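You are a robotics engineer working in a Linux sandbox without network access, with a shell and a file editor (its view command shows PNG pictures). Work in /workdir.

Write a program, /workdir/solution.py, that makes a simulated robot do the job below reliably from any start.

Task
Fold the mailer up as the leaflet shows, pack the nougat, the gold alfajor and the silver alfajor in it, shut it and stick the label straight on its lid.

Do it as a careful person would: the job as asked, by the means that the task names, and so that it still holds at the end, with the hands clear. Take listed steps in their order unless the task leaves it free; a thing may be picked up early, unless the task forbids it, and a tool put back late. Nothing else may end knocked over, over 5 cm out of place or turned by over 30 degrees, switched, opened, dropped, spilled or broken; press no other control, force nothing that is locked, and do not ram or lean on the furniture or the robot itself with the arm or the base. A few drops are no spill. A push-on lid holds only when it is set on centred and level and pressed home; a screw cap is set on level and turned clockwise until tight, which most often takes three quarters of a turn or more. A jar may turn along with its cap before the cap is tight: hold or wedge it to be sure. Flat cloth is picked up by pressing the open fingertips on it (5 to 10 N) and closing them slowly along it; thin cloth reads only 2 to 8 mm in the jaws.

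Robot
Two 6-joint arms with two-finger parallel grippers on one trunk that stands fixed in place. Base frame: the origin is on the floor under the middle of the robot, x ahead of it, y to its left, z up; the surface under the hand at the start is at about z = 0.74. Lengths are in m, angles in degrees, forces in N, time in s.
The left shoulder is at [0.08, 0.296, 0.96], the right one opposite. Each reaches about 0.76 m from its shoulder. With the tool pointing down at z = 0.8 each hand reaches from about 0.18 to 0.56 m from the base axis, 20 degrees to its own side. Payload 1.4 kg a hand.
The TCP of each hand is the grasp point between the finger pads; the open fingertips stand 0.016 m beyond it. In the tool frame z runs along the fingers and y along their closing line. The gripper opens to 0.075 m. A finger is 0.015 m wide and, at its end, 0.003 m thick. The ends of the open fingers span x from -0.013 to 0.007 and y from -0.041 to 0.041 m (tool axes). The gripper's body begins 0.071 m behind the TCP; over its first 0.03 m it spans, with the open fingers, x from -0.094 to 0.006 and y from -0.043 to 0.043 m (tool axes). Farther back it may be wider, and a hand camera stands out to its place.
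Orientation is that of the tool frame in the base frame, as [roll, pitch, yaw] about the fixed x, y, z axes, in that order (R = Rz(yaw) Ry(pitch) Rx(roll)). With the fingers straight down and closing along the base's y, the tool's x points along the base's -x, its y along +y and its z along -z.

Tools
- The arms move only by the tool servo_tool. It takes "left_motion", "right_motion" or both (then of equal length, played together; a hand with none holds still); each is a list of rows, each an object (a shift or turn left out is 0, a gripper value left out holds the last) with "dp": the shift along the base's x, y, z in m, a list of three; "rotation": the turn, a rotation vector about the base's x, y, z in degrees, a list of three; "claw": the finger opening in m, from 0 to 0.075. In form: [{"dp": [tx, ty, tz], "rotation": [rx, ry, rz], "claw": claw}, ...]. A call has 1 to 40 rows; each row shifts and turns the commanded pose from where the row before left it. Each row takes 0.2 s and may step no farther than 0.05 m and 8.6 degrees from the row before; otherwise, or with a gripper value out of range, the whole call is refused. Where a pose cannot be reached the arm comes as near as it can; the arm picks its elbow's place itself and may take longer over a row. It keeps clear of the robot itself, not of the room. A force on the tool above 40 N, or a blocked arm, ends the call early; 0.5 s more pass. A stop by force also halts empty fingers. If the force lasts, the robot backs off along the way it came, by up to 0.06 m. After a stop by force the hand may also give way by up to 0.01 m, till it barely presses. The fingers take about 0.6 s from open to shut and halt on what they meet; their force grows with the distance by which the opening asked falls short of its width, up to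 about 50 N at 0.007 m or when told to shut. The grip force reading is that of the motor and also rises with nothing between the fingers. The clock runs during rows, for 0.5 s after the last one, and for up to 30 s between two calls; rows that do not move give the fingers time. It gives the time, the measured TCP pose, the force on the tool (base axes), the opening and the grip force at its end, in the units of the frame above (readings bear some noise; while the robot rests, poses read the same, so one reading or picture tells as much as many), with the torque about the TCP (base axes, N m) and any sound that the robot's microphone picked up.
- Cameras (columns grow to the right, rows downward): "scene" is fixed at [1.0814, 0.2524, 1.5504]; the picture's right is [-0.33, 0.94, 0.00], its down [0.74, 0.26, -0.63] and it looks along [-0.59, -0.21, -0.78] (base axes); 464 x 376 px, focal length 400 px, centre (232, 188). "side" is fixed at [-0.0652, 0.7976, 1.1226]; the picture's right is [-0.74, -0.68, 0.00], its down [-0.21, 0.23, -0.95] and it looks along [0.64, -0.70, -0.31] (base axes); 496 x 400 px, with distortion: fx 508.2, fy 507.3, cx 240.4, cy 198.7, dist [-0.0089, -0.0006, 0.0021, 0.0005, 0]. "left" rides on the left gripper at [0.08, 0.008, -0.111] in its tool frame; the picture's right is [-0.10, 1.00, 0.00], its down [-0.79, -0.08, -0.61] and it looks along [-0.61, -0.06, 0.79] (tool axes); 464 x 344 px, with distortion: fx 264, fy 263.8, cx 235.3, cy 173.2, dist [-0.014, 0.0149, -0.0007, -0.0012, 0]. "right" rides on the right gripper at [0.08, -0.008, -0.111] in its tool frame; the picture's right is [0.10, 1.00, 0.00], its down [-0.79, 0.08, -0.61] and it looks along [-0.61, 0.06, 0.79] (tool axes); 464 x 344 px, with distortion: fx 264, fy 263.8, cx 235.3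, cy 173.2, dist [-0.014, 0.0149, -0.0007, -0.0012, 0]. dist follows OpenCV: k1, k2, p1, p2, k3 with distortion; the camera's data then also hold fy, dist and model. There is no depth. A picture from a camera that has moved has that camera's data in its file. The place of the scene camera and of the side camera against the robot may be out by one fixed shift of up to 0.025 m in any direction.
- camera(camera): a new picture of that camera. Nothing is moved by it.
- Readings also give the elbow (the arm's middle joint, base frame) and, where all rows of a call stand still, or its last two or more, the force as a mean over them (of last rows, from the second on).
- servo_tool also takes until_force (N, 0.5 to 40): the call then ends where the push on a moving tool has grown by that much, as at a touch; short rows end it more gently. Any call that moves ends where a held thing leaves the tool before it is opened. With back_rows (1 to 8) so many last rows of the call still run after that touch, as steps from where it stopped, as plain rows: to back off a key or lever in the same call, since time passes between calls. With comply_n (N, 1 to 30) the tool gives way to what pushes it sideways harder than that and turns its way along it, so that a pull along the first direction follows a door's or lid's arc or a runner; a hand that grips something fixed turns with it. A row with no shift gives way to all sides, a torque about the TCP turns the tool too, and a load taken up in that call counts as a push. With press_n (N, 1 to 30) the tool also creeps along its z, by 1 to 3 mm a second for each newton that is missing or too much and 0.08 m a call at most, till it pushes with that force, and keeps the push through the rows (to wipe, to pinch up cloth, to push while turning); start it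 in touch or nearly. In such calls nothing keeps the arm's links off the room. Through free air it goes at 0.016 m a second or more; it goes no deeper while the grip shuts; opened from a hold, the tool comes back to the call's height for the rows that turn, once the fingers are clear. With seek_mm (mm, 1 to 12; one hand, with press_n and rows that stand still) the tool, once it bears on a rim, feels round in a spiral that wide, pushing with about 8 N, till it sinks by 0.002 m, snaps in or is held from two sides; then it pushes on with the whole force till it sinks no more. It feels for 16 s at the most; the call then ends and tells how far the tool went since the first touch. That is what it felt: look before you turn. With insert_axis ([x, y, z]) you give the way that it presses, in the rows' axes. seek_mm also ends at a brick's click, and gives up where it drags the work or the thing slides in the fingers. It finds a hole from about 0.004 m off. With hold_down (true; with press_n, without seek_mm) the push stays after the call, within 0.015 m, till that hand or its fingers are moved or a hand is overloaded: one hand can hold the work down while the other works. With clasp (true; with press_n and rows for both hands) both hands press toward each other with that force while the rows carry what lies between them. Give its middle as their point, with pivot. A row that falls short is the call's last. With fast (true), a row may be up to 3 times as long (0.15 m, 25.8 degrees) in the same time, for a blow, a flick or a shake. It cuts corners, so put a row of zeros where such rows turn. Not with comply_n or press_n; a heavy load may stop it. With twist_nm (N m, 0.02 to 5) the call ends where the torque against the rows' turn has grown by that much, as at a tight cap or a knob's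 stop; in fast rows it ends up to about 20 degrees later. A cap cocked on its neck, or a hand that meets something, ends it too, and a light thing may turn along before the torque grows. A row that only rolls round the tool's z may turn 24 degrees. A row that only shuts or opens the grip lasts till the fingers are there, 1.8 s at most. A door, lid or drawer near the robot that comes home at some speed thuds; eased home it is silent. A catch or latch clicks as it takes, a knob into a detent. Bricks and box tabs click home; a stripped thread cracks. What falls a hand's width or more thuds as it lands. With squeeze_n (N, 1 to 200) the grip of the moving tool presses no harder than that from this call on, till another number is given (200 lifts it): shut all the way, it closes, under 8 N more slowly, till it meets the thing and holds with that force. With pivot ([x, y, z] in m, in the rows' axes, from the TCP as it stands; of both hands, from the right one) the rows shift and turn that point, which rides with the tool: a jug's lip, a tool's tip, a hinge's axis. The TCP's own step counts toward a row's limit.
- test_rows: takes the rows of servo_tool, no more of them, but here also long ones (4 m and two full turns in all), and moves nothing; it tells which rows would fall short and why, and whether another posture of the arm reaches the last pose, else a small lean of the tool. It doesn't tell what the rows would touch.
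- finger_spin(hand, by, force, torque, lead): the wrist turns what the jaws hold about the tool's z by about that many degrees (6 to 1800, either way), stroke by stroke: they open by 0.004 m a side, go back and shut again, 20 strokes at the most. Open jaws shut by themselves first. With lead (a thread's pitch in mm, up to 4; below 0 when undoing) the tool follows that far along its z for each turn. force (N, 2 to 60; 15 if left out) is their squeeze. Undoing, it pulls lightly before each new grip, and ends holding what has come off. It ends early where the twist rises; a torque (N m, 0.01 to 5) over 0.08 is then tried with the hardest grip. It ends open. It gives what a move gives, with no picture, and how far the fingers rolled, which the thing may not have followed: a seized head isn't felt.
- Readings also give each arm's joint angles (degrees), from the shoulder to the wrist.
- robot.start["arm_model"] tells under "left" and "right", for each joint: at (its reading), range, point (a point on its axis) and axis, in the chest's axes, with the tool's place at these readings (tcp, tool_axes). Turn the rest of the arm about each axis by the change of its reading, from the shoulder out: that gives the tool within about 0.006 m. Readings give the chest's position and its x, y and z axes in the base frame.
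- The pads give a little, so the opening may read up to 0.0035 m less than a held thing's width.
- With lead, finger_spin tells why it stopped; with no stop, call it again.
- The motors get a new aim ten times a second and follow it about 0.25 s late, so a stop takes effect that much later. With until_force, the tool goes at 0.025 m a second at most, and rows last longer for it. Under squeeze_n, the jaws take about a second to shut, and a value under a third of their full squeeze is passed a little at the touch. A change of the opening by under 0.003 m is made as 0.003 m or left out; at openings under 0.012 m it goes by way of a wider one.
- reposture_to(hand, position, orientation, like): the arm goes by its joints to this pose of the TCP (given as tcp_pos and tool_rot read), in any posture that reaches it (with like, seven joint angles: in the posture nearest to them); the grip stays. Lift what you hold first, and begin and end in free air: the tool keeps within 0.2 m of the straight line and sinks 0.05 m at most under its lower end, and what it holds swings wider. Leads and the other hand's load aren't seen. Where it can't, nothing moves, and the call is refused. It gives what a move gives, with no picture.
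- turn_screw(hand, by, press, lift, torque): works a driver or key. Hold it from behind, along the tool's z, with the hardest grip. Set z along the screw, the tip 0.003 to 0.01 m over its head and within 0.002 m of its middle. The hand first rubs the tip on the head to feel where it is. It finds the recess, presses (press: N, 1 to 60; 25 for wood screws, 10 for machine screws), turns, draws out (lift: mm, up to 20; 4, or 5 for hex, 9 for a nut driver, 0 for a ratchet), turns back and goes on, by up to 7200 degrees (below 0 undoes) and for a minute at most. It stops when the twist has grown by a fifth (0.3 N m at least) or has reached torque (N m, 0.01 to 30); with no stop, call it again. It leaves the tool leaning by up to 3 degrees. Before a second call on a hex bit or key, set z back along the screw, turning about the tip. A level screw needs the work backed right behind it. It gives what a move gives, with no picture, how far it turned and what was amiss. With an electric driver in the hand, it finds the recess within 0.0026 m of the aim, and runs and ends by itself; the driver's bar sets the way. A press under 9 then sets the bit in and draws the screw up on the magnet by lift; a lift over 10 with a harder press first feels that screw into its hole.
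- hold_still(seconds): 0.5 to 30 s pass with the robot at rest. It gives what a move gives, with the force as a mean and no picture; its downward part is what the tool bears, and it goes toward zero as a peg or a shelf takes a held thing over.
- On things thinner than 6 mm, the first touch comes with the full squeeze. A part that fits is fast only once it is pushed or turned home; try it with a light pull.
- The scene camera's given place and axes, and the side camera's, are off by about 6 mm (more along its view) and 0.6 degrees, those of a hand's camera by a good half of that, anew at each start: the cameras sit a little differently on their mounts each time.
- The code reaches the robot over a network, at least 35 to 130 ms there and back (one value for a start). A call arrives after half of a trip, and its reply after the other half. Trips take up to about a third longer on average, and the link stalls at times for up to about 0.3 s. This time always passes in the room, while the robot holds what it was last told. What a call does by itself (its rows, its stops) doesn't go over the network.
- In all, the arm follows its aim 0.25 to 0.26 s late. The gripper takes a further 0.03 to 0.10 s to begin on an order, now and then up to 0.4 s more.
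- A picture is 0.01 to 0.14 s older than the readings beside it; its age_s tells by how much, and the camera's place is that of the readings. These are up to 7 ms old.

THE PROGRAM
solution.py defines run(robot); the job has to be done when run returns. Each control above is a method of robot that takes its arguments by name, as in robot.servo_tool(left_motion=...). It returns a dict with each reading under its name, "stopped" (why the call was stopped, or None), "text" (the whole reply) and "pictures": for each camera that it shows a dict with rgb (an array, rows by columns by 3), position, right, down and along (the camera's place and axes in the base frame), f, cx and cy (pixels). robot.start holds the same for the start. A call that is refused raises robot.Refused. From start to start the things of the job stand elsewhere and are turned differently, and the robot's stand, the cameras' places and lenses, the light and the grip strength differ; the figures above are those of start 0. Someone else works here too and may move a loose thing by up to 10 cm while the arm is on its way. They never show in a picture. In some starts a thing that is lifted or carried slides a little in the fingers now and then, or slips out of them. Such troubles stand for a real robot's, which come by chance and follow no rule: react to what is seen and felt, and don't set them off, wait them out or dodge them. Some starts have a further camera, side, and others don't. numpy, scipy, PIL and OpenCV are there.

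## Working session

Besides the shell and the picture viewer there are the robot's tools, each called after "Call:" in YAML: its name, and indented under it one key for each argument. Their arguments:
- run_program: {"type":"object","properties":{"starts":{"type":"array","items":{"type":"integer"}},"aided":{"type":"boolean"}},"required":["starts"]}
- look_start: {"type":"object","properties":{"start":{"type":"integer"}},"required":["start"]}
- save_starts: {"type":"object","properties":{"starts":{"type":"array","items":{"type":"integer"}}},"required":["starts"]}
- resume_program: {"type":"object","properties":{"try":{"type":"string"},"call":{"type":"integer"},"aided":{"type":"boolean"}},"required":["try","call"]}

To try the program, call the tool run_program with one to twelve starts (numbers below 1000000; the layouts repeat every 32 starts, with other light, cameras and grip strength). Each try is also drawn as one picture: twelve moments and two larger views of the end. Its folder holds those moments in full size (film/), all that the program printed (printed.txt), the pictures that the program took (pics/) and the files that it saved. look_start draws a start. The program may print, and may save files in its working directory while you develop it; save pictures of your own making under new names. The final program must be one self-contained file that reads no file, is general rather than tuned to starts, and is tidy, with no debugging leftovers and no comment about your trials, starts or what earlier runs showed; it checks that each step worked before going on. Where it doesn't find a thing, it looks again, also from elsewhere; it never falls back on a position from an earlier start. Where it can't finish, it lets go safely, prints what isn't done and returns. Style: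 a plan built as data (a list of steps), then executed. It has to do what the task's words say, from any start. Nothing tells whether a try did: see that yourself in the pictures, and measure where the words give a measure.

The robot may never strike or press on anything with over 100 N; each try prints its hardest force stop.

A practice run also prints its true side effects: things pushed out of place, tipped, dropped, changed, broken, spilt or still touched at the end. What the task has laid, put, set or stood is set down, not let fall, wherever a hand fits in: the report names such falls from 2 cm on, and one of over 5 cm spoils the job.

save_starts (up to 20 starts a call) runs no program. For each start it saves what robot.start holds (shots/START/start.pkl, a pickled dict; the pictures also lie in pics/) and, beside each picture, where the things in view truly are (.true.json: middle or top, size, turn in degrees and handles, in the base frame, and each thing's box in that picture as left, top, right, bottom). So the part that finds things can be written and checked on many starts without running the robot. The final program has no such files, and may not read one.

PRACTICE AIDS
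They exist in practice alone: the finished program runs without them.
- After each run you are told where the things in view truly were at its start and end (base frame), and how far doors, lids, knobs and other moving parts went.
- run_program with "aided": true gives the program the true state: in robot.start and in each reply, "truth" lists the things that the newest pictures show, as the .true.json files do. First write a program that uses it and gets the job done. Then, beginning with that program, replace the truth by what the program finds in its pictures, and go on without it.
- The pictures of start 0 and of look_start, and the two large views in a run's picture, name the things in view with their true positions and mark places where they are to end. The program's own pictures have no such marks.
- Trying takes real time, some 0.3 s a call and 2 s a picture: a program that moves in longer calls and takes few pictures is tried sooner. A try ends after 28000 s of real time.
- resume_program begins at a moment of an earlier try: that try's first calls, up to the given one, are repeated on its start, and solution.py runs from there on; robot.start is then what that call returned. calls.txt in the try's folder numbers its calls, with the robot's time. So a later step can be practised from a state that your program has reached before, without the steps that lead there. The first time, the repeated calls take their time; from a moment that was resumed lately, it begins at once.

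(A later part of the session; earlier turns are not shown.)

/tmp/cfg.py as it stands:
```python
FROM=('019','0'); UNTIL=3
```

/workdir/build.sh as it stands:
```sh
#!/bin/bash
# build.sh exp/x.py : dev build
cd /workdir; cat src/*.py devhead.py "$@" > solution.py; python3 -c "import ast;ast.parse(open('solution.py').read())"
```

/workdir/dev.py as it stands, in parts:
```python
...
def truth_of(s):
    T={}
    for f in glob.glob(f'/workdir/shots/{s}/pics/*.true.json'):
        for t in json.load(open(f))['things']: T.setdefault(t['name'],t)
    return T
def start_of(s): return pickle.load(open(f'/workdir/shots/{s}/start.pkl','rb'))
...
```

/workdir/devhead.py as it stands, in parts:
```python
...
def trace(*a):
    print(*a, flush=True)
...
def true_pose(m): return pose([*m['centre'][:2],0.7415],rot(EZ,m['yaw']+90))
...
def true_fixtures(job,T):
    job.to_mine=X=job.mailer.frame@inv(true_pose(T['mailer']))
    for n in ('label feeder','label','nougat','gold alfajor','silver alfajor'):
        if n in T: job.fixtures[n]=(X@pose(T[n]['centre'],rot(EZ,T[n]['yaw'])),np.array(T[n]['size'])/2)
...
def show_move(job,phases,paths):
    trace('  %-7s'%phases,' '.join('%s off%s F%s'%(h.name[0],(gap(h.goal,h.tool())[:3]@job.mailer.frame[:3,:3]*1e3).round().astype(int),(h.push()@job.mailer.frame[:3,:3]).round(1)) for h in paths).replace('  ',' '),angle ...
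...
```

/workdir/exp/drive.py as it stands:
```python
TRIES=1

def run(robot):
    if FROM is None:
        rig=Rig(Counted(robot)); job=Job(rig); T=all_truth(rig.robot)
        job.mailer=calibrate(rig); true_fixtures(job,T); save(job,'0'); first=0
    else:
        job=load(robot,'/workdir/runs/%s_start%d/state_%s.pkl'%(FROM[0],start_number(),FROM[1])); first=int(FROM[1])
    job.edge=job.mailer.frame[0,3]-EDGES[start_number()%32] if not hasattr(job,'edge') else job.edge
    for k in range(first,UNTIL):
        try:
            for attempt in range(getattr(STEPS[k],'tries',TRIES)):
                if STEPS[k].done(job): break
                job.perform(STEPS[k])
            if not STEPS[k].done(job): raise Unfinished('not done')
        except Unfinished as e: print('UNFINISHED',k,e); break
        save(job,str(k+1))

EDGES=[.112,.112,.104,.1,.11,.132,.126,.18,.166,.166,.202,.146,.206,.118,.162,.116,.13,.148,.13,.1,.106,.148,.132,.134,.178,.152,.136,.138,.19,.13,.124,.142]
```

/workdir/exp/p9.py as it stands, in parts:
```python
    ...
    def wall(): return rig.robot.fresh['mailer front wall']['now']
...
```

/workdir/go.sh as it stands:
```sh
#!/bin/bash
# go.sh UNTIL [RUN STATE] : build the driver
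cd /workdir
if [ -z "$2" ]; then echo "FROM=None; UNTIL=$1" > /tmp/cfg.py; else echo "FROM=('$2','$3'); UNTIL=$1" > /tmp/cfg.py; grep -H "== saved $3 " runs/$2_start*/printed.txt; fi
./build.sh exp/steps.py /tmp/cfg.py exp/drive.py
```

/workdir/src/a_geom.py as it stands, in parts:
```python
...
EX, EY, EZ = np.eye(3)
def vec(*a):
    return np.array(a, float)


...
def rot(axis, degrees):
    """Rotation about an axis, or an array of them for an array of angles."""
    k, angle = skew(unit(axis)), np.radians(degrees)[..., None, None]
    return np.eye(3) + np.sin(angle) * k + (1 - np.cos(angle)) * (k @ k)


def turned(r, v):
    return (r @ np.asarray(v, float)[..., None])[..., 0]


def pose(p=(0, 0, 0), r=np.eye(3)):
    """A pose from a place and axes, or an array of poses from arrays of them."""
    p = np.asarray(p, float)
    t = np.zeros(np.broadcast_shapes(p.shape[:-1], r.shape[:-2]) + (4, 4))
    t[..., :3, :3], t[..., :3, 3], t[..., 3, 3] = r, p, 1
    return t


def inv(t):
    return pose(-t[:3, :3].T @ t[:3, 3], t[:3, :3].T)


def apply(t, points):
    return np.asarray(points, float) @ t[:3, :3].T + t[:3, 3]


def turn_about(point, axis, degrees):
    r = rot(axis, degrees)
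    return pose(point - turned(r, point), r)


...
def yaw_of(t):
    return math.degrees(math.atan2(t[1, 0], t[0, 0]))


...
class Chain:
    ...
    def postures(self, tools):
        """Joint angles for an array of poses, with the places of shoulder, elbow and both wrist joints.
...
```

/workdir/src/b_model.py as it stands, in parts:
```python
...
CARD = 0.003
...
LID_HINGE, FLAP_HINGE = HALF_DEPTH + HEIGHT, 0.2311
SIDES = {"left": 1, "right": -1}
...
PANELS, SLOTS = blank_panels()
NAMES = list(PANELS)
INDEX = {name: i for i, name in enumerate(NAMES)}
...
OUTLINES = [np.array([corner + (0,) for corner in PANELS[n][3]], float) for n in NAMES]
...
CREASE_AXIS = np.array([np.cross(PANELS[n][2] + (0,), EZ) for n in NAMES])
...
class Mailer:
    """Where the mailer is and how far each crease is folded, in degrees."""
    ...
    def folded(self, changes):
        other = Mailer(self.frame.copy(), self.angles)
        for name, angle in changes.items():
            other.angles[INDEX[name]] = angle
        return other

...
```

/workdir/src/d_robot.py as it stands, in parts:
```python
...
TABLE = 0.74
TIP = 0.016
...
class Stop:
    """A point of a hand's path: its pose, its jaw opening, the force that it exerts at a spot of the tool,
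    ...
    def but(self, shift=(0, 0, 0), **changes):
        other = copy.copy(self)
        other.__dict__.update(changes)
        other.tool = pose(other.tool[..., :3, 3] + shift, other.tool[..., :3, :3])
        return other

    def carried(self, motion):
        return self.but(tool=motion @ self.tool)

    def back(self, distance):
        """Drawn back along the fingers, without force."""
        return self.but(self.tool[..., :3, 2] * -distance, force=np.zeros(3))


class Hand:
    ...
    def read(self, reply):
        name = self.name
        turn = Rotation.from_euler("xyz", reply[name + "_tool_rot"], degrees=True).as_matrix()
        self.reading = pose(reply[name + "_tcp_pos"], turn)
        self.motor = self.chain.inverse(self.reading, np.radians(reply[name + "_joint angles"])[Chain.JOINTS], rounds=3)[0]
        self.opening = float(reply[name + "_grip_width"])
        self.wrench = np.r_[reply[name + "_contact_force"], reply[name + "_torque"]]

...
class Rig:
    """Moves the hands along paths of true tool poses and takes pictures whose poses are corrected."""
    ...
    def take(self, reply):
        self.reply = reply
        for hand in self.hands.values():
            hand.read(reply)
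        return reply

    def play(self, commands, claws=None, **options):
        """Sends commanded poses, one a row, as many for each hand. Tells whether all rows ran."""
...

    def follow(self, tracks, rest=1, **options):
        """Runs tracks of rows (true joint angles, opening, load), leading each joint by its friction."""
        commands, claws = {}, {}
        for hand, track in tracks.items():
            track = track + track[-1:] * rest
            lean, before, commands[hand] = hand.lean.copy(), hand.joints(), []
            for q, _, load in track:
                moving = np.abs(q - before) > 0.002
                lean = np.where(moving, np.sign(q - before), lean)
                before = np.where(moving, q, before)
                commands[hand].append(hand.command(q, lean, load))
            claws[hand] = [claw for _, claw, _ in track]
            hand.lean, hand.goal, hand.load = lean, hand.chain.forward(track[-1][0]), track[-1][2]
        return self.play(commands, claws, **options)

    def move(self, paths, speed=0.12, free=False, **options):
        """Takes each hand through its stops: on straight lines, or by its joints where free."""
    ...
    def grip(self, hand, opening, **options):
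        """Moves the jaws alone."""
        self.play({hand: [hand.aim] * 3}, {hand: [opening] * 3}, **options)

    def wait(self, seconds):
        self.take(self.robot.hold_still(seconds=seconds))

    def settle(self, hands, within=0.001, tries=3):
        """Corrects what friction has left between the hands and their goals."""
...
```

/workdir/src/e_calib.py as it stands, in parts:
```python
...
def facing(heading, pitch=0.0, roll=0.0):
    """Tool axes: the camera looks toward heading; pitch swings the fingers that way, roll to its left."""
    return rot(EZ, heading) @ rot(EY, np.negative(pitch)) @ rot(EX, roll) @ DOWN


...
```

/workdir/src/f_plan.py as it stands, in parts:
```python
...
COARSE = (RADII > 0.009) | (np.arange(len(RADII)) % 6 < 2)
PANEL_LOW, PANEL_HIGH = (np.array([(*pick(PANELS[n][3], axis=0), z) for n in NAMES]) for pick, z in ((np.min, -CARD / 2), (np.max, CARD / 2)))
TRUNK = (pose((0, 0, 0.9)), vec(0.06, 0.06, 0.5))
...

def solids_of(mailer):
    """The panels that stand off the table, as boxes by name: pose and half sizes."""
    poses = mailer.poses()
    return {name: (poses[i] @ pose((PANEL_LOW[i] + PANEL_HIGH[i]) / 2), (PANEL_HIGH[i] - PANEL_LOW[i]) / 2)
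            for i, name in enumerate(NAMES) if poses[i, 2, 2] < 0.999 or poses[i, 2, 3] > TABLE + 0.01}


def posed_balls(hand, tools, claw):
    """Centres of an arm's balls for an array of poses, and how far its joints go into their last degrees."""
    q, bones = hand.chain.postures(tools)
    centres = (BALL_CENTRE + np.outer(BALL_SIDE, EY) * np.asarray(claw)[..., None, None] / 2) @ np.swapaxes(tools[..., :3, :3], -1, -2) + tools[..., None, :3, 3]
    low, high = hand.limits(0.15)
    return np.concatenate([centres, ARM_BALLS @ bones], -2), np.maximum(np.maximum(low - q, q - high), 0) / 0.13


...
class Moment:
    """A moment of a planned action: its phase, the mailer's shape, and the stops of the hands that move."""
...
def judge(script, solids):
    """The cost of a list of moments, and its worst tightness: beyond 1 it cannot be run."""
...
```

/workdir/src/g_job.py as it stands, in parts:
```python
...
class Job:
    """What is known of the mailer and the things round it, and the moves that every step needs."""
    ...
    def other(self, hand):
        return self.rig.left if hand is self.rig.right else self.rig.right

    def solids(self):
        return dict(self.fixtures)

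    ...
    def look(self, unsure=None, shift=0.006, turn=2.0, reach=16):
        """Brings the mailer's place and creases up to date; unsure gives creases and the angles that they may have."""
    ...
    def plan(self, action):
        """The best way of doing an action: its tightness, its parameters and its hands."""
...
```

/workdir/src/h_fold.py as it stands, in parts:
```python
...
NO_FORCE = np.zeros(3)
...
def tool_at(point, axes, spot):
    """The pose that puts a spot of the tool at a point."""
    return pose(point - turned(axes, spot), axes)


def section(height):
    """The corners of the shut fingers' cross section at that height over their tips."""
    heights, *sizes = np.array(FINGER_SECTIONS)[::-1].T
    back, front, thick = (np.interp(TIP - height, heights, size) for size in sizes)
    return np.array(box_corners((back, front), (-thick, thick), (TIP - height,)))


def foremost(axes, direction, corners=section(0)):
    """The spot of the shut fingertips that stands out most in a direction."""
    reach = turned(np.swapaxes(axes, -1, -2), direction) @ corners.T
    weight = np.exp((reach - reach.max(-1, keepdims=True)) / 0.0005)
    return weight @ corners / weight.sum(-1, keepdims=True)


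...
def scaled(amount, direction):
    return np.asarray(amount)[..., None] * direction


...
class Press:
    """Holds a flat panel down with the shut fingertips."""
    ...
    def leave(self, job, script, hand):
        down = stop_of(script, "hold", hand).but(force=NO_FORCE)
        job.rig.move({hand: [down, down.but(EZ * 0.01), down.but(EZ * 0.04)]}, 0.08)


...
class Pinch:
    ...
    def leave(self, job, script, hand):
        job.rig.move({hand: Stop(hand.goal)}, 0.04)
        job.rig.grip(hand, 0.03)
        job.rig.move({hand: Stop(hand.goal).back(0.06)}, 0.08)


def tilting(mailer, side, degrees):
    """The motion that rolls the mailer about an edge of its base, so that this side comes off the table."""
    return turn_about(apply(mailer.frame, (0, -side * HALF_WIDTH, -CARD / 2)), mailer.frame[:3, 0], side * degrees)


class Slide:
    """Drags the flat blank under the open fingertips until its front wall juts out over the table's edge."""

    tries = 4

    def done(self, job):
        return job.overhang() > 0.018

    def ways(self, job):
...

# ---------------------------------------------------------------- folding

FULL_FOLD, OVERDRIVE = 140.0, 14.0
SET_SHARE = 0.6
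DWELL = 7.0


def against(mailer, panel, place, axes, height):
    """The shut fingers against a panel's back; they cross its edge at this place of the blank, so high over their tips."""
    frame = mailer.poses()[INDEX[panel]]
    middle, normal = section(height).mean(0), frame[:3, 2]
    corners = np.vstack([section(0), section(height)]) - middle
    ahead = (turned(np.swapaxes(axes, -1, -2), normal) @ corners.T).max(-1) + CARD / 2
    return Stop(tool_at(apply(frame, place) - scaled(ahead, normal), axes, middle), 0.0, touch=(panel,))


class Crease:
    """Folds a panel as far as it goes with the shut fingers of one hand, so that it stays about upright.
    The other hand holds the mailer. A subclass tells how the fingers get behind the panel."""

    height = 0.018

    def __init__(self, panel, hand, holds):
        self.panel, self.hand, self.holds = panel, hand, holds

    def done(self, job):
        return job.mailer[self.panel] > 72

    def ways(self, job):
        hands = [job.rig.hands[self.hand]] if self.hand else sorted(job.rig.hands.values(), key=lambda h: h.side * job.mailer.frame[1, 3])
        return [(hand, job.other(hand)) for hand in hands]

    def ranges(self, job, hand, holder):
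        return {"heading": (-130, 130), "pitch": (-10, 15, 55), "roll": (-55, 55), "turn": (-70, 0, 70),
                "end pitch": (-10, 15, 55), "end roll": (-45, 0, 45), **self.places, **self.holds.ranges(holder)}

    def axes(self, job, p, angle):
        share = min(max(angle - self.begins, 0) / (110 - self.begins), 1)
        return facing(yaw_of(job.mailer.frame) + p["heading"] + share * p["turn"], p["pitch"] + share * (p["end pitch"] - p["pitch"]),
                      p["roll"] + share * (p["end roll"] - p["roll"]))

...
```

```bash
cd /workdir
python3 - <<'E'
p='src/f_plan.py'; s=open(p).read()
a=s.index('PANEL_LOW, PANEL_HIGH'); b=s.index('TRUNK =')
s=s[:a]+s[b:]
a=s.index('def solids_of'); b=s.index('def posed_balls')
s=s[:a]+'''def panel_boxes():
    """Boxes that fill the panels of the flat blank: name, panel number, pose and half sizes."""
    boxes = []
    for i, name in enumerate(NAMES):
        low, high = OUTLINES[i].min(0), OUTLINES[i].max(0)
        if name.endswith("wing"):
            side = np.sign(low[1])
            low[0], high[0] = 0.168, 0.218
            boxes.append((name + " root", i, pose((0.1645, side * 0.1, 0), rot(EZ, side * 50)), vec(0.03, 0.02, CARD / 2)))
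        boxes.append((name, i, pose((low + high) / 2), (high - low + EZ * CARD) / 2))
    return boxes


PANEL_BOXES = panel_boxes()


def solids_of(mailer):
    """The panels that stand off the table, as boxes by name: pose and half sizes."""
    poses = mailer.poses()
    return {name: (poses[i] @ place, halves) for name, i, place, halves in PANEL_BOXES
            if poses[i, 2, 2] < 0.999 or poses[i, 2, 3] > TABLE + 0.01}


'''+s[b:]
open(p,'w').write(s)

p='src/h_fold.py'; s=open(p).read()
a=s.index('def tilting'); b=s.index('class Slide'); s=s[:a]+s[b:]
a=s.index('# ---------------------------------------------------------------- folding')
s=s[:a]+'''# ---------------------------------------------------------------- folding

FULL_FOLD, OVERDRIVE = 140.0, 10.0
DWELL = 7.0


def set_after(peak):
    """The angle that a crease keeps after it was held at the peak."""
    return 0.63 * (peak - 10)


def outward(panel):
    return np.array(PANELS[panel][2] + (0,), float)


def hands_for(job, name):
    """The named hand, or both with the nearer one first."""
    hands = job.rig.hands
    return [hands[name]] if name else sorted(hands.values(), key=lambda hand: -hand.side * job.mailer.frame[1, 3])


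class Pry:
    """Raises a panel off the table with one hand: a fingertip presses at the crease,
    the other finger's pad grips the panel's edge, and the hand rolls over. Part of the bend stays."""

    SQUEEZE, PRESS = 7.0, 12.0

    def __init__(self, panel, hand, edge, along, gap, peak, enough):
        self.panel, self.hand, self.edge, self.along, self.gap, self.peak, self.enough = panel, hand, edge, along, gap, peak, enough

    def done(self, job):
        return job.mailer[self.panel] > self.enough

    def ways(self, job):
        return [(hand, flip, peak) for peak in self.peak for hand in hands_for(job, self.hand) for flip in (hand.side, -hand.side)]

    def ranges(self, job, *way):
        return {"along": self.along, "pitch": (-35, 0, 45)}

    def script(self, job, p, hand, flip, peak):
        mailer, out = job.mailer, outward(self.panel)
        across = np.abs(np.cross(out, EZ))
        crease = CREASE_AXIS[INDEX[self.panel]]
        axes = mailer.frame[:3, :3] @ rot(crease, 2.5) @ facing(math.degrees(math.atan2(across[1], across[0])) + 90 + 90 * flip, p["pitch"])
        inner = -np.sign(turned(axes, EY) @ (mailer.frame[:3, :3] @ out))
        tip = np.stack(np.broadcast_arrays(np.clip(p["pitch"] * 0.002, -0.007, 0.007), inner * 0.0375, TIP), -1)
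        pivot = apply(mailer.frame, scaled(p["along"], across) + out * (self.edge + self.gap - 0.075) + EZ * CARD / 2)
        down = Stop(tool_at(pivot, axes, tip), 0.075, -self.PRESS * EZ, ("all", "table"), tip)
        held = down.but(mailer.frame[:3, :3] @ out * -self.gap / 2, claw=0.075 - self.gap)
        rolled = [(angle, held.carried(turn_about(pivot, mailer.frame[:3, :3] @ crease, angle))) for angle in np.linspace(0, peak, 7)[1:]]
        last, left = rolled[-1][1].but(claw=0.075, force=NO_FORCE), mailer.folded({self.panel: set_after(peak)})
        return [Moment("start", mailer, {hand: down.but(EZ * 0.04, force=NO_FORCE, touch=())}),
                Moment("near", mailer, {hand: down.but(EZ * 0.007, force=NO_FORCE)}),
                Moment("press", mailer, {hand: down.but(force=NO_FORCE)}), Moment("press", mailer, {hand: down}),
                *(Moment("roll", mailer.folded({self.panel: angle}), {hand: stop}) for angle, stop in rolled),
                Moment("leave", left, {hand: last}), Moment("leave", left, {hand: last.back(0.03).but(EZ * 0.03)})]

    def run(self, job, script, hand, flip, peak):
        script, rig = script(), job.rig
        job.play(script, "near", 0.08)
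        rig.settle([hand], 0.001, 2)
        job.play(script, "press", 0.03)
        rig.grip(hand, 0.0, squeeze_n=self.SQUEEZE)
        trace("  opening", hand.opening)  #dev
        if hand.opening > 0.05:
            job.play(script, "roll", 0.06, jaws=False)
            rig.wait(DWELL)
            show_move(job, "dwell", [hand])  #dev
            job.mailer = job.mailer.folded({self.panel: set_after(peak)})
            rig.grip(hand, 0.075, squeeze_n=200)
            job.play(script, "leave", 0.08)
        else:
            rig.move({hand: [hand.held().but(force=NO_FORCE), script[0].stops[hand]]}, 0.08, squeeze_n=200)
        job.look({self.panel: range(0, 50, 8)}, shift=0.01)


def against(mailer, panel, place, edge, axes, height):
    """The shut fingers against a panel's back. They cross an edge, which faces that way in the blank,
    at this place of it and so high over their tips."""
    frame = mailer.poses()[INDEX[panel]]
    normal, inward = frame[:3, 2], frame[:3, :3] @ -edge
    along = np.cross(normal, inward)
    contact = turned(axes, foremost(axes, normal + inward, section(height)))
    contact += scaled((turned(axes, section(height).mean(0)) - contact) @ along, along)
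    ahead = np.maximum((turned(axes, foremost(axes, normal)) - contact) @ normal, 0) + CARD / 2
    return pose(apply(frame, place) - scaled(ahead, normal) - contact, axes), normal, inward


class Crease:
    """Folds a panel as far as it goes with the shut fingers of one hand, so that it stays about upright,
    while the other hand holds the mailer. A subclass tells where the fingers go behind the panel."""

    height, push, headings, pitches = 0.02, 2.0, (-130, 130), (-10, 15, 55)

    def __init__(self, panel, hand, holds):
        self.panel, self.hand, self.holds, self.touch = panel, hand, holds, (panel,)

    def done(self, job):
        return job.mailer[self.panel] > 72

    def ways(self, job):
        return [(hand, job.other(hand)) for hand in hands_for(job, self.hand)]

    def ranges(self, job, hand, holder):
        return {"heading": self.headings, "pitch": self.pitches, "roll": (-55, 55), "turn": (-70, 0, 70),
                "end pitch": self.pitches, "end roll": (-45, 0, 45), **self.places, **self.holds.ranges(holder)}

    def axes(self, job, p, angle):
        share = np.clip((angle - 40) / 80, 0, 1)
        return facing(yaw_of(job.mailer.frame) + p["heading"] + share * p["turn"], p["pitch"] + share * (p["end pitch"] - p["pitch"]),
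                      p["roll"] + share * (p["end roll"] - p["roll"]))

    def stop(self, job, p, angle):
        tool, normal, inward = against(job.mailer.folded({self.panel: angle}), self.panel, *self.place(p), self.axes(job, p, angle), self.height)
        force = self.push * (normal + inward * np.interp(angle, (45, 75), (1, 0)) * abs(normal[2] > 0.1))
        return Stop(tool, 0.0, force, self.touch)

    def script(self, job, p, hand, holder):
        shape = lambda angle: job.mailer.folded({self.panel: angle})
        ready, hold = self.holds.script(job, p, holder)
        begin = job.mailer[self.panel]
        touching = self.stop(job, p, begin)
        behind = touching.but(self.clearing(job, p) * 0.012, force=NO_FORCE)
        sweep = [Moment("sweep", shape(angle), {hand: self.stop(job, p, angle)}) for angle in np.linspace(begin, FULL_FOLD, 8)]
        past = self.stop(job, p, FULL_FOLD + OVERDRIVE).but(touch=("all",))
        off = self.stop(job, p, 95).but(force=NO_FORCE)
        clear = off.but(shape(90).poses()[INDEX[self.panel], :3, 2] * -0.022)
        rest = shape(set_after(FULL_FOLD))
        return [Moment("start", job.mailer, {holder: ready, hand: behind.back(0.05).but(touch=())}), *hold, Moment("behind", job.mailer, {hand: behind}),
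                Moment("touch", job.mailer, {hand: touching.but(force=NO_FORCE)}), *sweep, Moment("sweep", shape(FULL_FOLD), {hand: past}),
                Moment("back", shape(120), {hand: self.stop(job, p, 120)}), Moment("back", shape(95), {hand: off}),
                Moment("back", rest, {hand: clear}), Moment("back", rest, {hand: clear.back(0.05)})]

    def run(self, job, script, hand, holder):
        script = script()
        self.holds.take(job, script, holder)
        job.play(script, "behind", 0.06)
        job.play(script, "touch", 0.03)
        if STEPWISE:  #dev
            for moment in script:  #dev
                moment.phase == "sweep" and job.play([moment], "sweep", 0.05)  #dev
        else:  #dev
            pass  #dev
        STEPWISE or job.play(script, "sweep", 0.05)
        job.rig.wait(DWELL)
        show_move(job, "dwell", [hand])  #dev
        job.play(script, "back", 0.08)
        job.mailer = job.mailer.folded({self.panel: set_after(FULL_FOLD)})
        self.holds.leave(job, script, holder)
        job.look({self.panel: range(0, 100, 10)})


class CreaseFront(Crease):
    """The fingers come down behind the raised edge of the front wall."""

    places = {"along": (-0.062, 0.062)}

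    def ranges(self, job, hand, holder):
        side = -hand.side
        return {**super().ranges(job, hand, holder), "heading": sorted((side * 70, side * 90, side * 110)), "turn": (-50, 0, 50),
                "roll": sorted((-side * 5, -side * 25, -side * 35)), "pitch": (-10, 10, 40)}

    def place(self, p):
        return scaled(p["along"], EY) - EX * LID_HINGE, -EX

    def clearing(self, job, p):
        return -job.mailer.frame[:3, 0]


class CreaseBack(Crease):
    """The lid hides the back wall's edge, so the fingers come from the side and hook it between ear and wing."""

    height, places, pitches = 0.03, {"along": (0.095, 0.1, 0.115)}, (-55, 60)

    def __init__(self, panel, hand, holds):
        super().__init__(panel, hand, holds)
        self.touch = (panel, hand + " back ear")

    def place(self, p):
        return scaled(p["along"], EY * SIDES[self.hand]) + EX * 0.1228, EX

    def clearing(self, job, p):
        return job.mailer.frame[:3, 0] * 0.5


class CreaseEar(Crease):
    """An ear of a wall that stands: the fingers come down behind it."""

    places, push = {"out": (0.03, 0.036, 0.04)}, 1.0

    def place(self, p):
        u, v = np.sign(OUTLINES[INDEX[self.panel]][0, :2])
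        return scaled(0.08 + p["out"], v * EY) + scaled(np.interp(p["out"], (0.025, 0.0488), (0.1228, 0.110)), u * EX), u * EX

    def clearing(self, job, p):
        return -job.mailer.poses()[INDEX[self.panel], :3, 2]
'''
open(p,'w').write(s)
p='src/d_robot.py'; s=open(p).read()
s=s.replace("def follow(self, tracks, rest=1, **options):","def follow(self, tracks, rest=1, jaws=True, **options):").replace("return self.play(commands, claws, **options)","return self.play(commands, claws if jaws else None, **options)")
open(p,'w').write(s)
E
echo "STEPWISE=False" >> devhead.py
cat > exp/steps.py <<'E'
ON_BASE=Press("base",(-0.01,0.04),(-0.07,0.07))
def ON_STRIP(side): return Press("base",(-0.04,0.04),sorted((SIDES[side]*0.09,SIDES[side]*0.22)))
STEPS=[Slide(),
       Pry("front",None,0.1264,(-0.065,0.065),0.008,(60,52,44),16),
       CreaseFront("front",None,Press("base",(-0.03,0.04),(-0.15,0.15))),
       Pry("back","left",0.1228,(0.1,0.102,0.104),0.005,(66,58,50),24),
       CreaseBack("back","left",ON_STRIP("right")),
       CreaseEar("left front ear","left",ON_STRIP("right")),
       CreaseEar("right front ear","right",ON_STRIP("left")),
       CreaseEar("left back ear","left",ON_STRIP("right")),
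       CreaseEar("right back ear","right",ON_STRIP("left")),
       ]
E
cat > exp/offline.py <<'E'
exec(open('/workdir/dev.py').read()); exec(open('/workdir/exp/steps.py').read())
def fake_job(s,x=0.39):
    st=start_of(s); T=truth_of(s)
    class R: start=st; Refused=Exception
    rig=Rig(R()); job=Job(rig); job.mailer=Mailer(true_pose(T['mailer'])); true_fixtures(job,T)
    if x: job.mailer.frame[0,3]=x
    return job
if __name__=='__main__':
  first,last=map(int,sys.argv[1].split(':'))
  for s in map(int,sys.argv[2:]):
    job=fake_job(s); print('start',s,job.mailer.frame[:2,3],round(yaw_of(job.mailer.frame)))
    for k,a in enumerate(STEPS[:last]):
        if k==0: continue
        if k<first:
            job.mailer=job.mailer.folded(getattr(a,'result',None) or {a.panel:set_after(a.peak[1]) if isinstance(a,Pry) else 82}); continue
        t=time.time(); worst,p,way=job.plan(a); sc=a.script(job,p,*way)
        job.mailer=sc[-1].mailer
E
time python3 exp/offline.py 1:9 14
```

```text
start 14 [0.39  0.097] 5
PLAN Pry front ['left', 1, 52] cost 0.34 worst 0.21 5 along=-0.065 pitch=41.4 call 0
PLAN CreaseFront front ['left', 'right'] cost 1.54 worst 0.61 1 heading=-96.1 pitch=19.9 roll=5 turn=15.2 end pitch=27.7 end roll=-12.9 along=-0.0572 hold u=0.0205 hold v=-0.148 hold heading=8.13 hold pitch=21.7 hold roll=19.3 call 0
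PLAN Pry back ['left', -1, 58] cost 0.32 worst 0.19 4 along=0.102 pitch=-35 call 0
PLAN CreaseBack back ['left', 'right'] cost 9.68 worst 1.38 1 heading=78.2 pitch=-39.3 roll=-25 turn=-70 end pitch=-18.8 end roll=-22.3 along=0.114 hold u=0.0281 hold v=-0.198 hold heading=49.8 hold pitch=33.7 hold roll=6.33 call 0
  key sweep ['left'] [(0.0, 0), (0.0, 0), (0.0, 0), (1.38, 41), (0.0, 0)] ['l:left wing root']
PLAN CreaseEar left front ear ['left', 'right'] cost 0.13 worst 0.09 1 heading=52.2 pitch=6.74 roll=-13.4 turn=-21.4 end pitch=21 end roll=3.69 out=0.034 hold u=0.00248 hold v=-0.205 hold heading=24.1 hold pitch=15.9 hold roll=9.22 call 0
PLAN CreaseEar right front ear ['right', 'left'] cost 0.10 worst 0.14 1 heading=119 pitch=19.7 roll=-21.4 turn=-8.87 end pitch=22.4 end roll=-6.49 out=0.0351 hold u=0.04 hold v=0.199 hold heading=45.7 hold pitch=15.3 hold roll=-4.07 call 0
PLAN CreaseEar left back ear ['left', 'right'] cost 2.80 worst 1.05 1 heading=-116 pitch=30.8 roll=55 turn=-9.9 end pitch=11.3 end roll=21.5 out=0.0366 hold u=-0.0177 hold v=-0.158 hold heading=31.9 hold pitch=29.5 hold roll=1.29 call 0
  key behind ['left'] [(0.0, 0), (0.0, 0), (0.0, 0), (1.05, 16), (0.0, 0)] ['l:left wing root']
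PLAN CreaseEar right back ear ['right', 'left'] cost 2.89 worst 0.82 1 heading=-55.4 pitch=6.43 roll=55 turn=51.5 end pitch=47.3 end roll=27 out=0.0393 hold u=-0.0124 hold v=0.194 hold heading=-8.42 hold pitch=18 hold roll=-6.2 call 0
  key behind ['right'] [(0.0, 0), (0.0, 0), (0.0, 0), (0.82, 32), (0.0, 0)] ['r:right wing root']
real	0m28.542s
user	0m26.582s
sys	0m1.994s
```

```bash
cd /workdir; cat > /tmp/t.py <<'E'
__name__='x'
exec(open('/workdir/exp/offline.py').read())
job=fake_job(14); job.mailer=job.mailer.folded({'front':82,'back':30}); a=STEPS[4]; L,R=job.rig.left,job.rig.right
print(np.degrees(L.chain.low),np.degrees(L.chain.high))
for h,pi,ro in ((90,-45,0),(70,-40,0),(60,-40,10),(90,-35,0)):
  p=dict(heading=h,pitch=pi,roll=ro,turn=0,along=0.1); p['end pitch']=pi; p['end roll']=ro
  p.update({'hold u':0,'hold v':-0.2,'hold heading':40,'hold pitch':30,'hold roll':0})
  sc=a.script(job,p,L,R); print(h,pi,ro)
  for m in sc[2::2]:
    if L in m.stops: print('  ',m.phase,round(m.mailer['back']),np.degrees(L.chain.postures(m.stops[L].tool)[0]).round(),apply(inv(job.mailer.frame)@m.stops[L].tool,(0,0,TIP)).round(3))
  judge.verbose=0.6; judge(sc,job.solids()); judge.verbose=False
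E
python3 /tmp/t.py
```

```text
[-148.  -88.    2.  -88.    2. -118.] [173. 118. 175.  88. 178. 118.]
90 -45 0
   behind 30 [-5. 61. 84. 35. 45. 90.] [0.128 0.071 0.007]
   sweep 30 [-5. 60. 87. 33. 45. 90.] [0.122 0.071 0.007]
   sweep 61 [-5. 48. 96. 36. 45. 90.] [0.096 0.071 0.06 ]
   sweep 93 [ -5.  41. 108.  31.  45.  90.] [0.06  0.071 0.069]
   sweep 124 [ -5.  37. 118.  24.  45.  90.] [0.025 0.071 0.058]
   sweep 140 [ -5.  36. 127.  17.  45.  90.] [-0.008  0.071  0.044]
   back 95 [ -5.  40. 109.  31.  45.  90.] [0.058 0.071 0.069]
   back 82 [-10.  40.  98.  47.  45.  83.] [0.08  0.106 0.104]
  key start ['right', 'left'] [(0.0, 0), (0.0, 0), (0.0, 0), (0.0, 0), (0.0, 0), (0.87, 3), (0.0, 0)] ['l:left wing root']
  key hold ['right'] [(0.0, 0), (0.0, 0), (0.0, 0), (0.87, 3), (0.0, 0)] ['l:left wing root']
  key behind ['left'] [(0.0, 0), (0.0, 0), (0.0, 0), (1.57, 33), (0.0, 0)] ['l:left wing root']
  key touch ['left'] [(0.0, 0), (0.0, 0), (0.0, 0), (1.33, 27), (0.0, 0)] ['l:left wing root']
  key sweep ['left'] [(0.0, 0), (0.0, 0), (0.0, 0), (1.33, 27), (0.0, 0)] ['l:left wing root']
  key sweep ['left'] [(0.0, 0), (0.0, 0), (0.0, 0), (1.3, 21), (0.0, 0)] ['l:left wing root']
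  key sweep ['left'] [(0.0, 0), (0.0, 0), (0.0, 0), (1.52, 27), (0.0, 0)] ['l:left wing root']
  key sweep ['left'] [(0.0, 0), (0.0, 0), (0.0, 0), (1.41, 20), (0.0, 0)] ['l:left wing root']
  key sweep ['left'] [(0.0, 0), (0.0, 0), (0.0, 0), (1.6, 40), (0.0, 0)] ['l:left wing']
  key sweep ['left'] [(0.0, 0), (0.0, 0), (0.5, 43), (1.14, 47), (0.0, 0)] ['l:left wing']
  key sweep ['left'] [(0.0, 0), (0.0, 0), (0.0, 0), (0.76, 8), (0.0, 0)] ['l:left wing root']
  key sweep ['left'] [(0.0, 0), (0.0, 0), (0.0, 0), (0.94, 30), (0.0, 0)] ['l:left wing root']
  key back ['left'] [(0.0, 0), (0.0, 0), (0.16, 43), (0.79, 47), (0.0, 0)] ['l:left wing']
  key back ['left'] [(0.0, 0), (0.0, 0), (0.0, 0), (1.5, 40), (0.0, 0)] ['l:left wing']
  key back ['left'] [(0.0, 0), (0.0, 0), (0.0, 0), (1.64, 32), (0.0, 0)] ['l:left wing root']
  key back ['left'] [(0.0, 0), (0.0, 0), (0.0, 0), (1.29, 20), (0.0, 0)] ['l:left wing']
70 -40 0
   behind 30 [-3. 74. 53. 67. 52. 67.] [0.123 0.073 0.006]
   sweep 30 [-3. 72. 57. 65. 52. 67.] [0.117 0.073 0.006]
   sweep 61 [-3. 62. 71. 61. 52. 67.] [0.091 0.073 0.032]
   sweep 93 [-3. 51. 85. 58. 52. 67.] [0.057 0.073 0.066]
   sweep 124 [-3. 45. 99. 51. 52. 67.] [0.019 0.073 0.06 ]
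   sweep 140 [ -2.  41. 110.  43.  52.  68.] [-0.018  0.073  0.048]
   back 95 [-3. 50. 86. 58. 52. 67.] [0.054 0.073 0.066]
   back 82 [-7. 54. 69. 74. 53. 62.] [0.087 0.104 0.105]
  key start ['right', 'left'] [(0.0, 0), (0.0, 0), (0.24, 3), (0.0, 0), (0.0, 0), (1.09, 3), (0.0, 0)] ['l:left wing root']
  key hold ['right'] [(0.0, 0), (0.0, 0), (0.0, 0), (1.09, 3), (0.0, 0)] ['l:left wing root']
  key behind ['left'] [(0.0, 0), (0.0, 0), (0.0, 0), (1.55, 33), (0.0, 0)] ['l:left wing root']
  key touch ['left'] [(0.0, 0), (0.0, 0), (0.0, 0), (1.57, 33), (0.0, 0)] ['l:left wing root']
  key sweep ['left'] [(0.0, 0), (0.0, 0), (0.0, 0), (1.57, 33), (0.0, 0)] ['l:left wing root']
  key sweep ['left'] [(0.0, 0), (0.0, 0), (0.0, 0), (1.5, 41), (0.0, 0)] ['l:left wing root']
  key sweep ['left'] [(0.0, 0), (0.0, 0), (0.0, 0), (1.24, 40), (0.0, 0)] ['l:left wing root']
  key sweep ['left'] [(0.0, 0), (0.0, 0), (0.0, 0), (1.57, 32), (0.0, 0)] ['l:left wing root']
  key sweep ['left'] [(0.0, 0), (0.0, 0), (0.0, 0), (0.99, 47), (0.0, 0)] ['l:left wing']
  key sweep ['left'] [(0.0, 0), (0.0, 0), (0.5, 43), (0.75, 2), (0.0, 0)] ['l:lid']
  key back ['left'] [(0.0, 0), (0.0, 0), (0.0, 0), (0.94, 47), (0.0, 0)] ['l:left wing']
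  key back ['left'] [(0.0, 0), (0.0, 0), (0.0, 0), (1.17, 52), (0.0, 0)] ['l:flap']
60 -40 10
   behind 30 [ -1.  94. -74. 102.  60.  53.] [0.116 0.078 0.005]
   sweep 30 [ -1.  94. -57. 102.  60.  53.] [0.11  0.078 0.005]
   sweep 61 [ -0.  87.  22. 100.  60.  53.] [0.083 0.078 0.031]
   sweep 93 [-0. 69. 51. 89. 60. 53.] [0.057 0.078 0.066]
   sweep 124 [ 0. 57. 75. 77. 60. 54.] [0.012 0.078 0.067]
   sweep 140 [ 1. 52. 91. 67. 60. 54.] [-0.026  0.078  0.052]
   back 95 [-0. 68. 53. 88. 60. 53.] [0.054 0.078 0.067]
   back 82 [ -3.  84. -35. 113.  62.  50.] [0.1   0.101 0.104]
  key start ['right', 'left'] [(0.0, 0), (0.0, 0), (22.49, 2), (0.0, 0), (0.0, 0), (1.46, 7), (0.0, 0)] ['l:left wing root']
  key hold ['right'] [(0.0, 0), (0.0, 0), (0.0, 0), (1.46, 7), (0.0, 0)] ['l:left wing root']
  key behind ['left'] [(13.94, 2), (0.0, 0), (0.0, 0), (1.58, 46), (0.0, 0)] ['l:left wing']
  key touch ['left'] [(11.68, 2), (0.0, 0), (0.0, 0), (1.72, 46), (0.0, 0)] ['l:left wing']
  key sweep ['left'] [(11.68, 2), (0.0, 0), (0.0, 0), (1.72, 46), (0.0, 0)] ['l:left wing']
  key sweep ['left'] [(7.17, 2), (0.0, 0), (0.0, 0), (1.47, 40), (0.0, 0)] ['l:left wing root']
  key sweep ['left'] [(3.04, 3), (0.0, 0), (0.0, 0), (1.21, 40), (0.0, 0)] ['l:left wing root']
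  key sweep ['left'] [(2.36, 3), (0.0, 0), (0.0, 0), (1.68, 52), (0.0, 0)] ['l:flap']
  key sweep ['left'] [(1.55, 3), (0.0, 0), (0.0, 0), (0.25, 53), (0.0, 0)] []
  key sweep ['left'] [(0.74, 3), (0.0, 0), (0.5, 43), (0.18, 2), (0.0, 0)] []
  key sweep ['left'] [(0.0, 0), (0.0, 0), (0.0, 0), (0.73, 0), (0.0, 0)] ['l:left wing root']
  key back ['left'] [(1.44, 3), (0.0, 0), (0.0, 0), (0.12, 2), (0.0, 0)] []
  key back ['left'] [(2.74, 3), (0.0, 0), (0.0, 0), (1.15, 53), (0.0, 0)] ['l:flap']
  key back ['left'] [(8.69, 2), (0.0, 0), (0.0, 0), (0.0, 0), (0.0, 0)] []
90 -35 0
   behind 30 [-3. 57. 86. 36. 55. 93.] [0.128 0.073 0.004]
   sweep 30 [-3. 56. 88. 34. 55. 93.] [0.122 0.073 0.004]
   sweep 61 [-3. 45. 97. 37. 55. 93.] [0.096 0.073 0.053]
   sweep 93 [ -2.  38. 108.  33.  55.  93.] [0.06  0.073 0.062]
   sweep 124 [ -2.  34. 118.  26.  55.  94.] [0.026 0.073 0.052]
   sweep 140 [ -2.  31. 127.  20.  55.  94.] [-0.005  0.073  0.042]
   back 95 [ -2.  37. 109.  32.  55.  93.] [0.058 0.073 0.062]
   back 82 [-7. 36. 99. 46. 55. 88.] [0.08  0.102 0.103]
  key behind ['left'] [(0.0, 0), (0.0, 0), (0.0, 0), (1.38, 33), (0.0, 0)] ['l:left wing root']
  key touch ['left'] [(0.0, 0), (0.0, 0), (0.0, 0), (1.55, 27), (0.0, 0)] ['l:left wing root']
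  key sweep ['left'] [(0.0, 0), (0.0, 0), (0.0, 0), (1.55, 27), (0.0, 0)] ['l:left wing root']
  key sweep ['left'] [(0.0, 0), (0.0, 0), (0.0, 0), (1.49, 21), (0.0, 0)] ['l:left wing root']
  key sweep ['left'] [(0.0, 0), (0.0, 0), (0.0, 0), (1.62, 46), (0.0, 0)] ['l:left wing']
  key sweep ['left'] [(0.0, 0), (0.0, 0), (0.0, 0), (1.49, 20), (0.0, 0)] ['l:left wing root']
  key sweep ['left'] [(0.0, 0), (0.0, 0), (0.0, 0), (1.59, 40), (0.0, 0)] ['l:left wing root']
  key sweep ['left'] [(0.0, 0), (0.0, 0), (0.5, 43), (1.54, 47), (0.0, 0)] ['l:left wing']
  key sweep ['left'] [(0.0, 0), (0.0, 0), (0.0, 0), (0.69, 30), (0.0, 0)] ['l:left wing root']
  key back ['left'] [(0.0, 0), (0.0, 0), (0.16, 43), (0.81, 47), (0.0, 0)] ['l:left wing']
  key back ['left'] [(0.0, 0), (0.0, 0), (0.0, 0), (1.49, 40), (0.0, 0)] ['l:left wing root']
  key back ['left'] [(0.0, 0), (0.0, 0), (0.0, 0), (1.7, 52), (0.0, 0)] ['l:flap']
  key back ['left'] [(0.0, 0), (0.0, 0), (0.0, 0), (1.46, 26), (0.0, 0)] ['l:left wing']
```

```bash
cd /workdir; sed -i 's/^STEPWISE=False/STEPWISE=True/' devhead.py; ./go.sh 3 022 1
```

```text
runs/022_start14/printed.txt:== saved 1 call 47 sim 75 real 41
```

Call:
resume_program:
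  try: "022_start14"
  call: 47
  aided: true

```text
start 14: the program ran to its end; ended at 98 s after 13 calls; force stops 0; side effects: none; picture: runs/026_start14/film.png
truly, at the start (base frame, m): mailer middle [0.456, 0.097, 0.741], turned -85.0 degrees; nougat middle [0.643, 0.29, 0.748], turned -30.0 degrees; mailer inside top [0.46, 0.097, 0.743], turned -85.0 degrees; gold alfajor middle [0.465, -0.243, 0.749], turned -52.0 degrees; silver alfajor middle [0.514, -0.333, 0.749], turned 104.0 degrees; label middle [0.549, -0.16, 0.815], turned -93.0 degrees; mailer front wall middle [0.366, 0.089, 0.741], turned to -0.0 degrees (shut 90.0, open 0.0); mailer left front ear middle [0.358, 0.193, 0.741], turned to -0.0 degrees (shut 90.0, open 0.0); mailer right inner wall middle [0.473, -0.102, 0.741], turned to 0.0 degrees (shut 90.0, open 0.0); mailer left outer wall middle [0.445, 0.216, 0.741], turned to -0.0 degrees (shut 90.0, open 0.0); mailer right front ear middle [0.376, -0.015, 0.741], turned to -0.0 degrees (shut 90.0, open 0.0); mailer right wall top middle [0.469, -0.063, 0.741], turned to 0.0 degrees (shut 90.0, open 0.0); mailer left wall top middle [0.442, 0.256, 0.741], turned to 0.0 degrees (shut 90.0, open 0.0); mailer right outer wall middle [0.466, -0.023, 0.741], turned to -0.0 degrees (shut 90.0, open 0.0); mailer left inner wall middle [0.439, 0.295, 0.741], turned to 0.0 degrees (shut 90.0, open 0.0); label feeder middle [0.59, -0.163, 0.777], turned -93.0 degrees
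truly, at the end (base frame, m): mailer middle [0.382, 0.099, 0.742], turned -87.0 degrees; nougat middle [0.643, 0.29, 0.748], turned -30.0 degrees; mailer inside top [0.386, 0.099, 0.743], turned -87.0 degrees; gold alfajor middle [0.465, -0.243, 0.749], turned -52.0 degrees; silver alfajor middle [0.514, -0.333, 0.749], turned 104.0 degrees; label middle [0.549, -0.16, 0.815], turned -93.0 degrees; mailer right front ear middle [0.298, -0.009, 0.742], turned to 0.2 degrees (shut 90.0, open 0.0); mailer front wall middle [0.292, 0.095, 0.742], turned to 0.0 degrees (shut 90.0, open 0.0); mailer right outer wall middle [0.388, -0.021, 0.742], turned to 0.0 degrees (shut 90.0, open 0.0); mailer right wall top middle [0.39, -0.061, 0.742], turned to 0.0 degrees (shut 90.0, open 0.0); mailer left front ear middle [0.288, 0.199, 0.742], turned to 0.0 degrees (shut 90.0, open 0.0); mailer right inner wall middle [0.392, -0.1, 0.742], turned to 0.0 degrees (shut 90.0, open 0.0); mailer right back ear middle [0.476, 0.0, 0.742], turned to 0.1 degrees (shut 90.0, open 0.0); mailer back wall middle [0.473, 0.103, 0.742], turned to -0.0 degrees (shut 90.0, open 0.0); mailer left outer wall middle [0.376, 0.219, 0.742], turned to -0.0 degrees (shut 90.0, open 0.0); mailer left wall top middle [0.374, 0.259, 0.742], turned to 0.1 degrees (shut 90.0, open 0.0)
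truly, parts that move: mailer front wall turns from 90 (shut) to 0 (open) degrees: -0 at the start, -0.1 to 0.1 on the way, 0 at the end; mailer left front ear turns from 90 (shut) to 0 (open) degrees: -0 at the start, -0 to -0 on the way, 0 at the end; mailer right inner wall turns from 90 (shut) to 0 (open) degrees: 0 at the start, 0 to 0 on the way, 0 at the end; mailer left outer wall turns from 90 (shut) to 0 (open) degrees: -0 at the start, -0 to -0 on the way, -0 at the end; mailer right front ear turns from 90 (shut) to 0 (open) degrees: -0 at the start, -0 to 0.2 on the way, 0.2 at the end; mailer right wall top turns from 90 (shut) to 0 (open) degrees: 0 at the start, 0 to 0 on the way, 0 at the end; mailer left wall top turns from 90 (shut) to 0 (open) degrees: 0 at the start, 0 to 0.1 on the way, 0.1 at the end; mailer right outer wall turns from 90 (shut) to 0 (open) degrees: -0 at the start, -0 to 0.1 on the way, 0 at the end
PLAN Pry front ['left', 1, 52] cost 0.30 worst 0.14 5 along=-0.065 pitch=41.1 call 47
  look [(339, 353), (93, 114), (36, 134)] err -1.3 -1.1 0.0
  near    l off[-1 0 1] F[ 0.2 -0.4 -0.6]  M[0.392, 0.101, 0.741] 3
  press   l off[-4 4 0] F[ -1.6  0.1 -11.7]  M[0.392, 0.101, 0.741] 3
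  opening 0.0
  look [(336, 351), (101, 114), (38, 135)] err -0.8 -0.9 -0.5 f 1/0
UNFINISHED 1 not done
```

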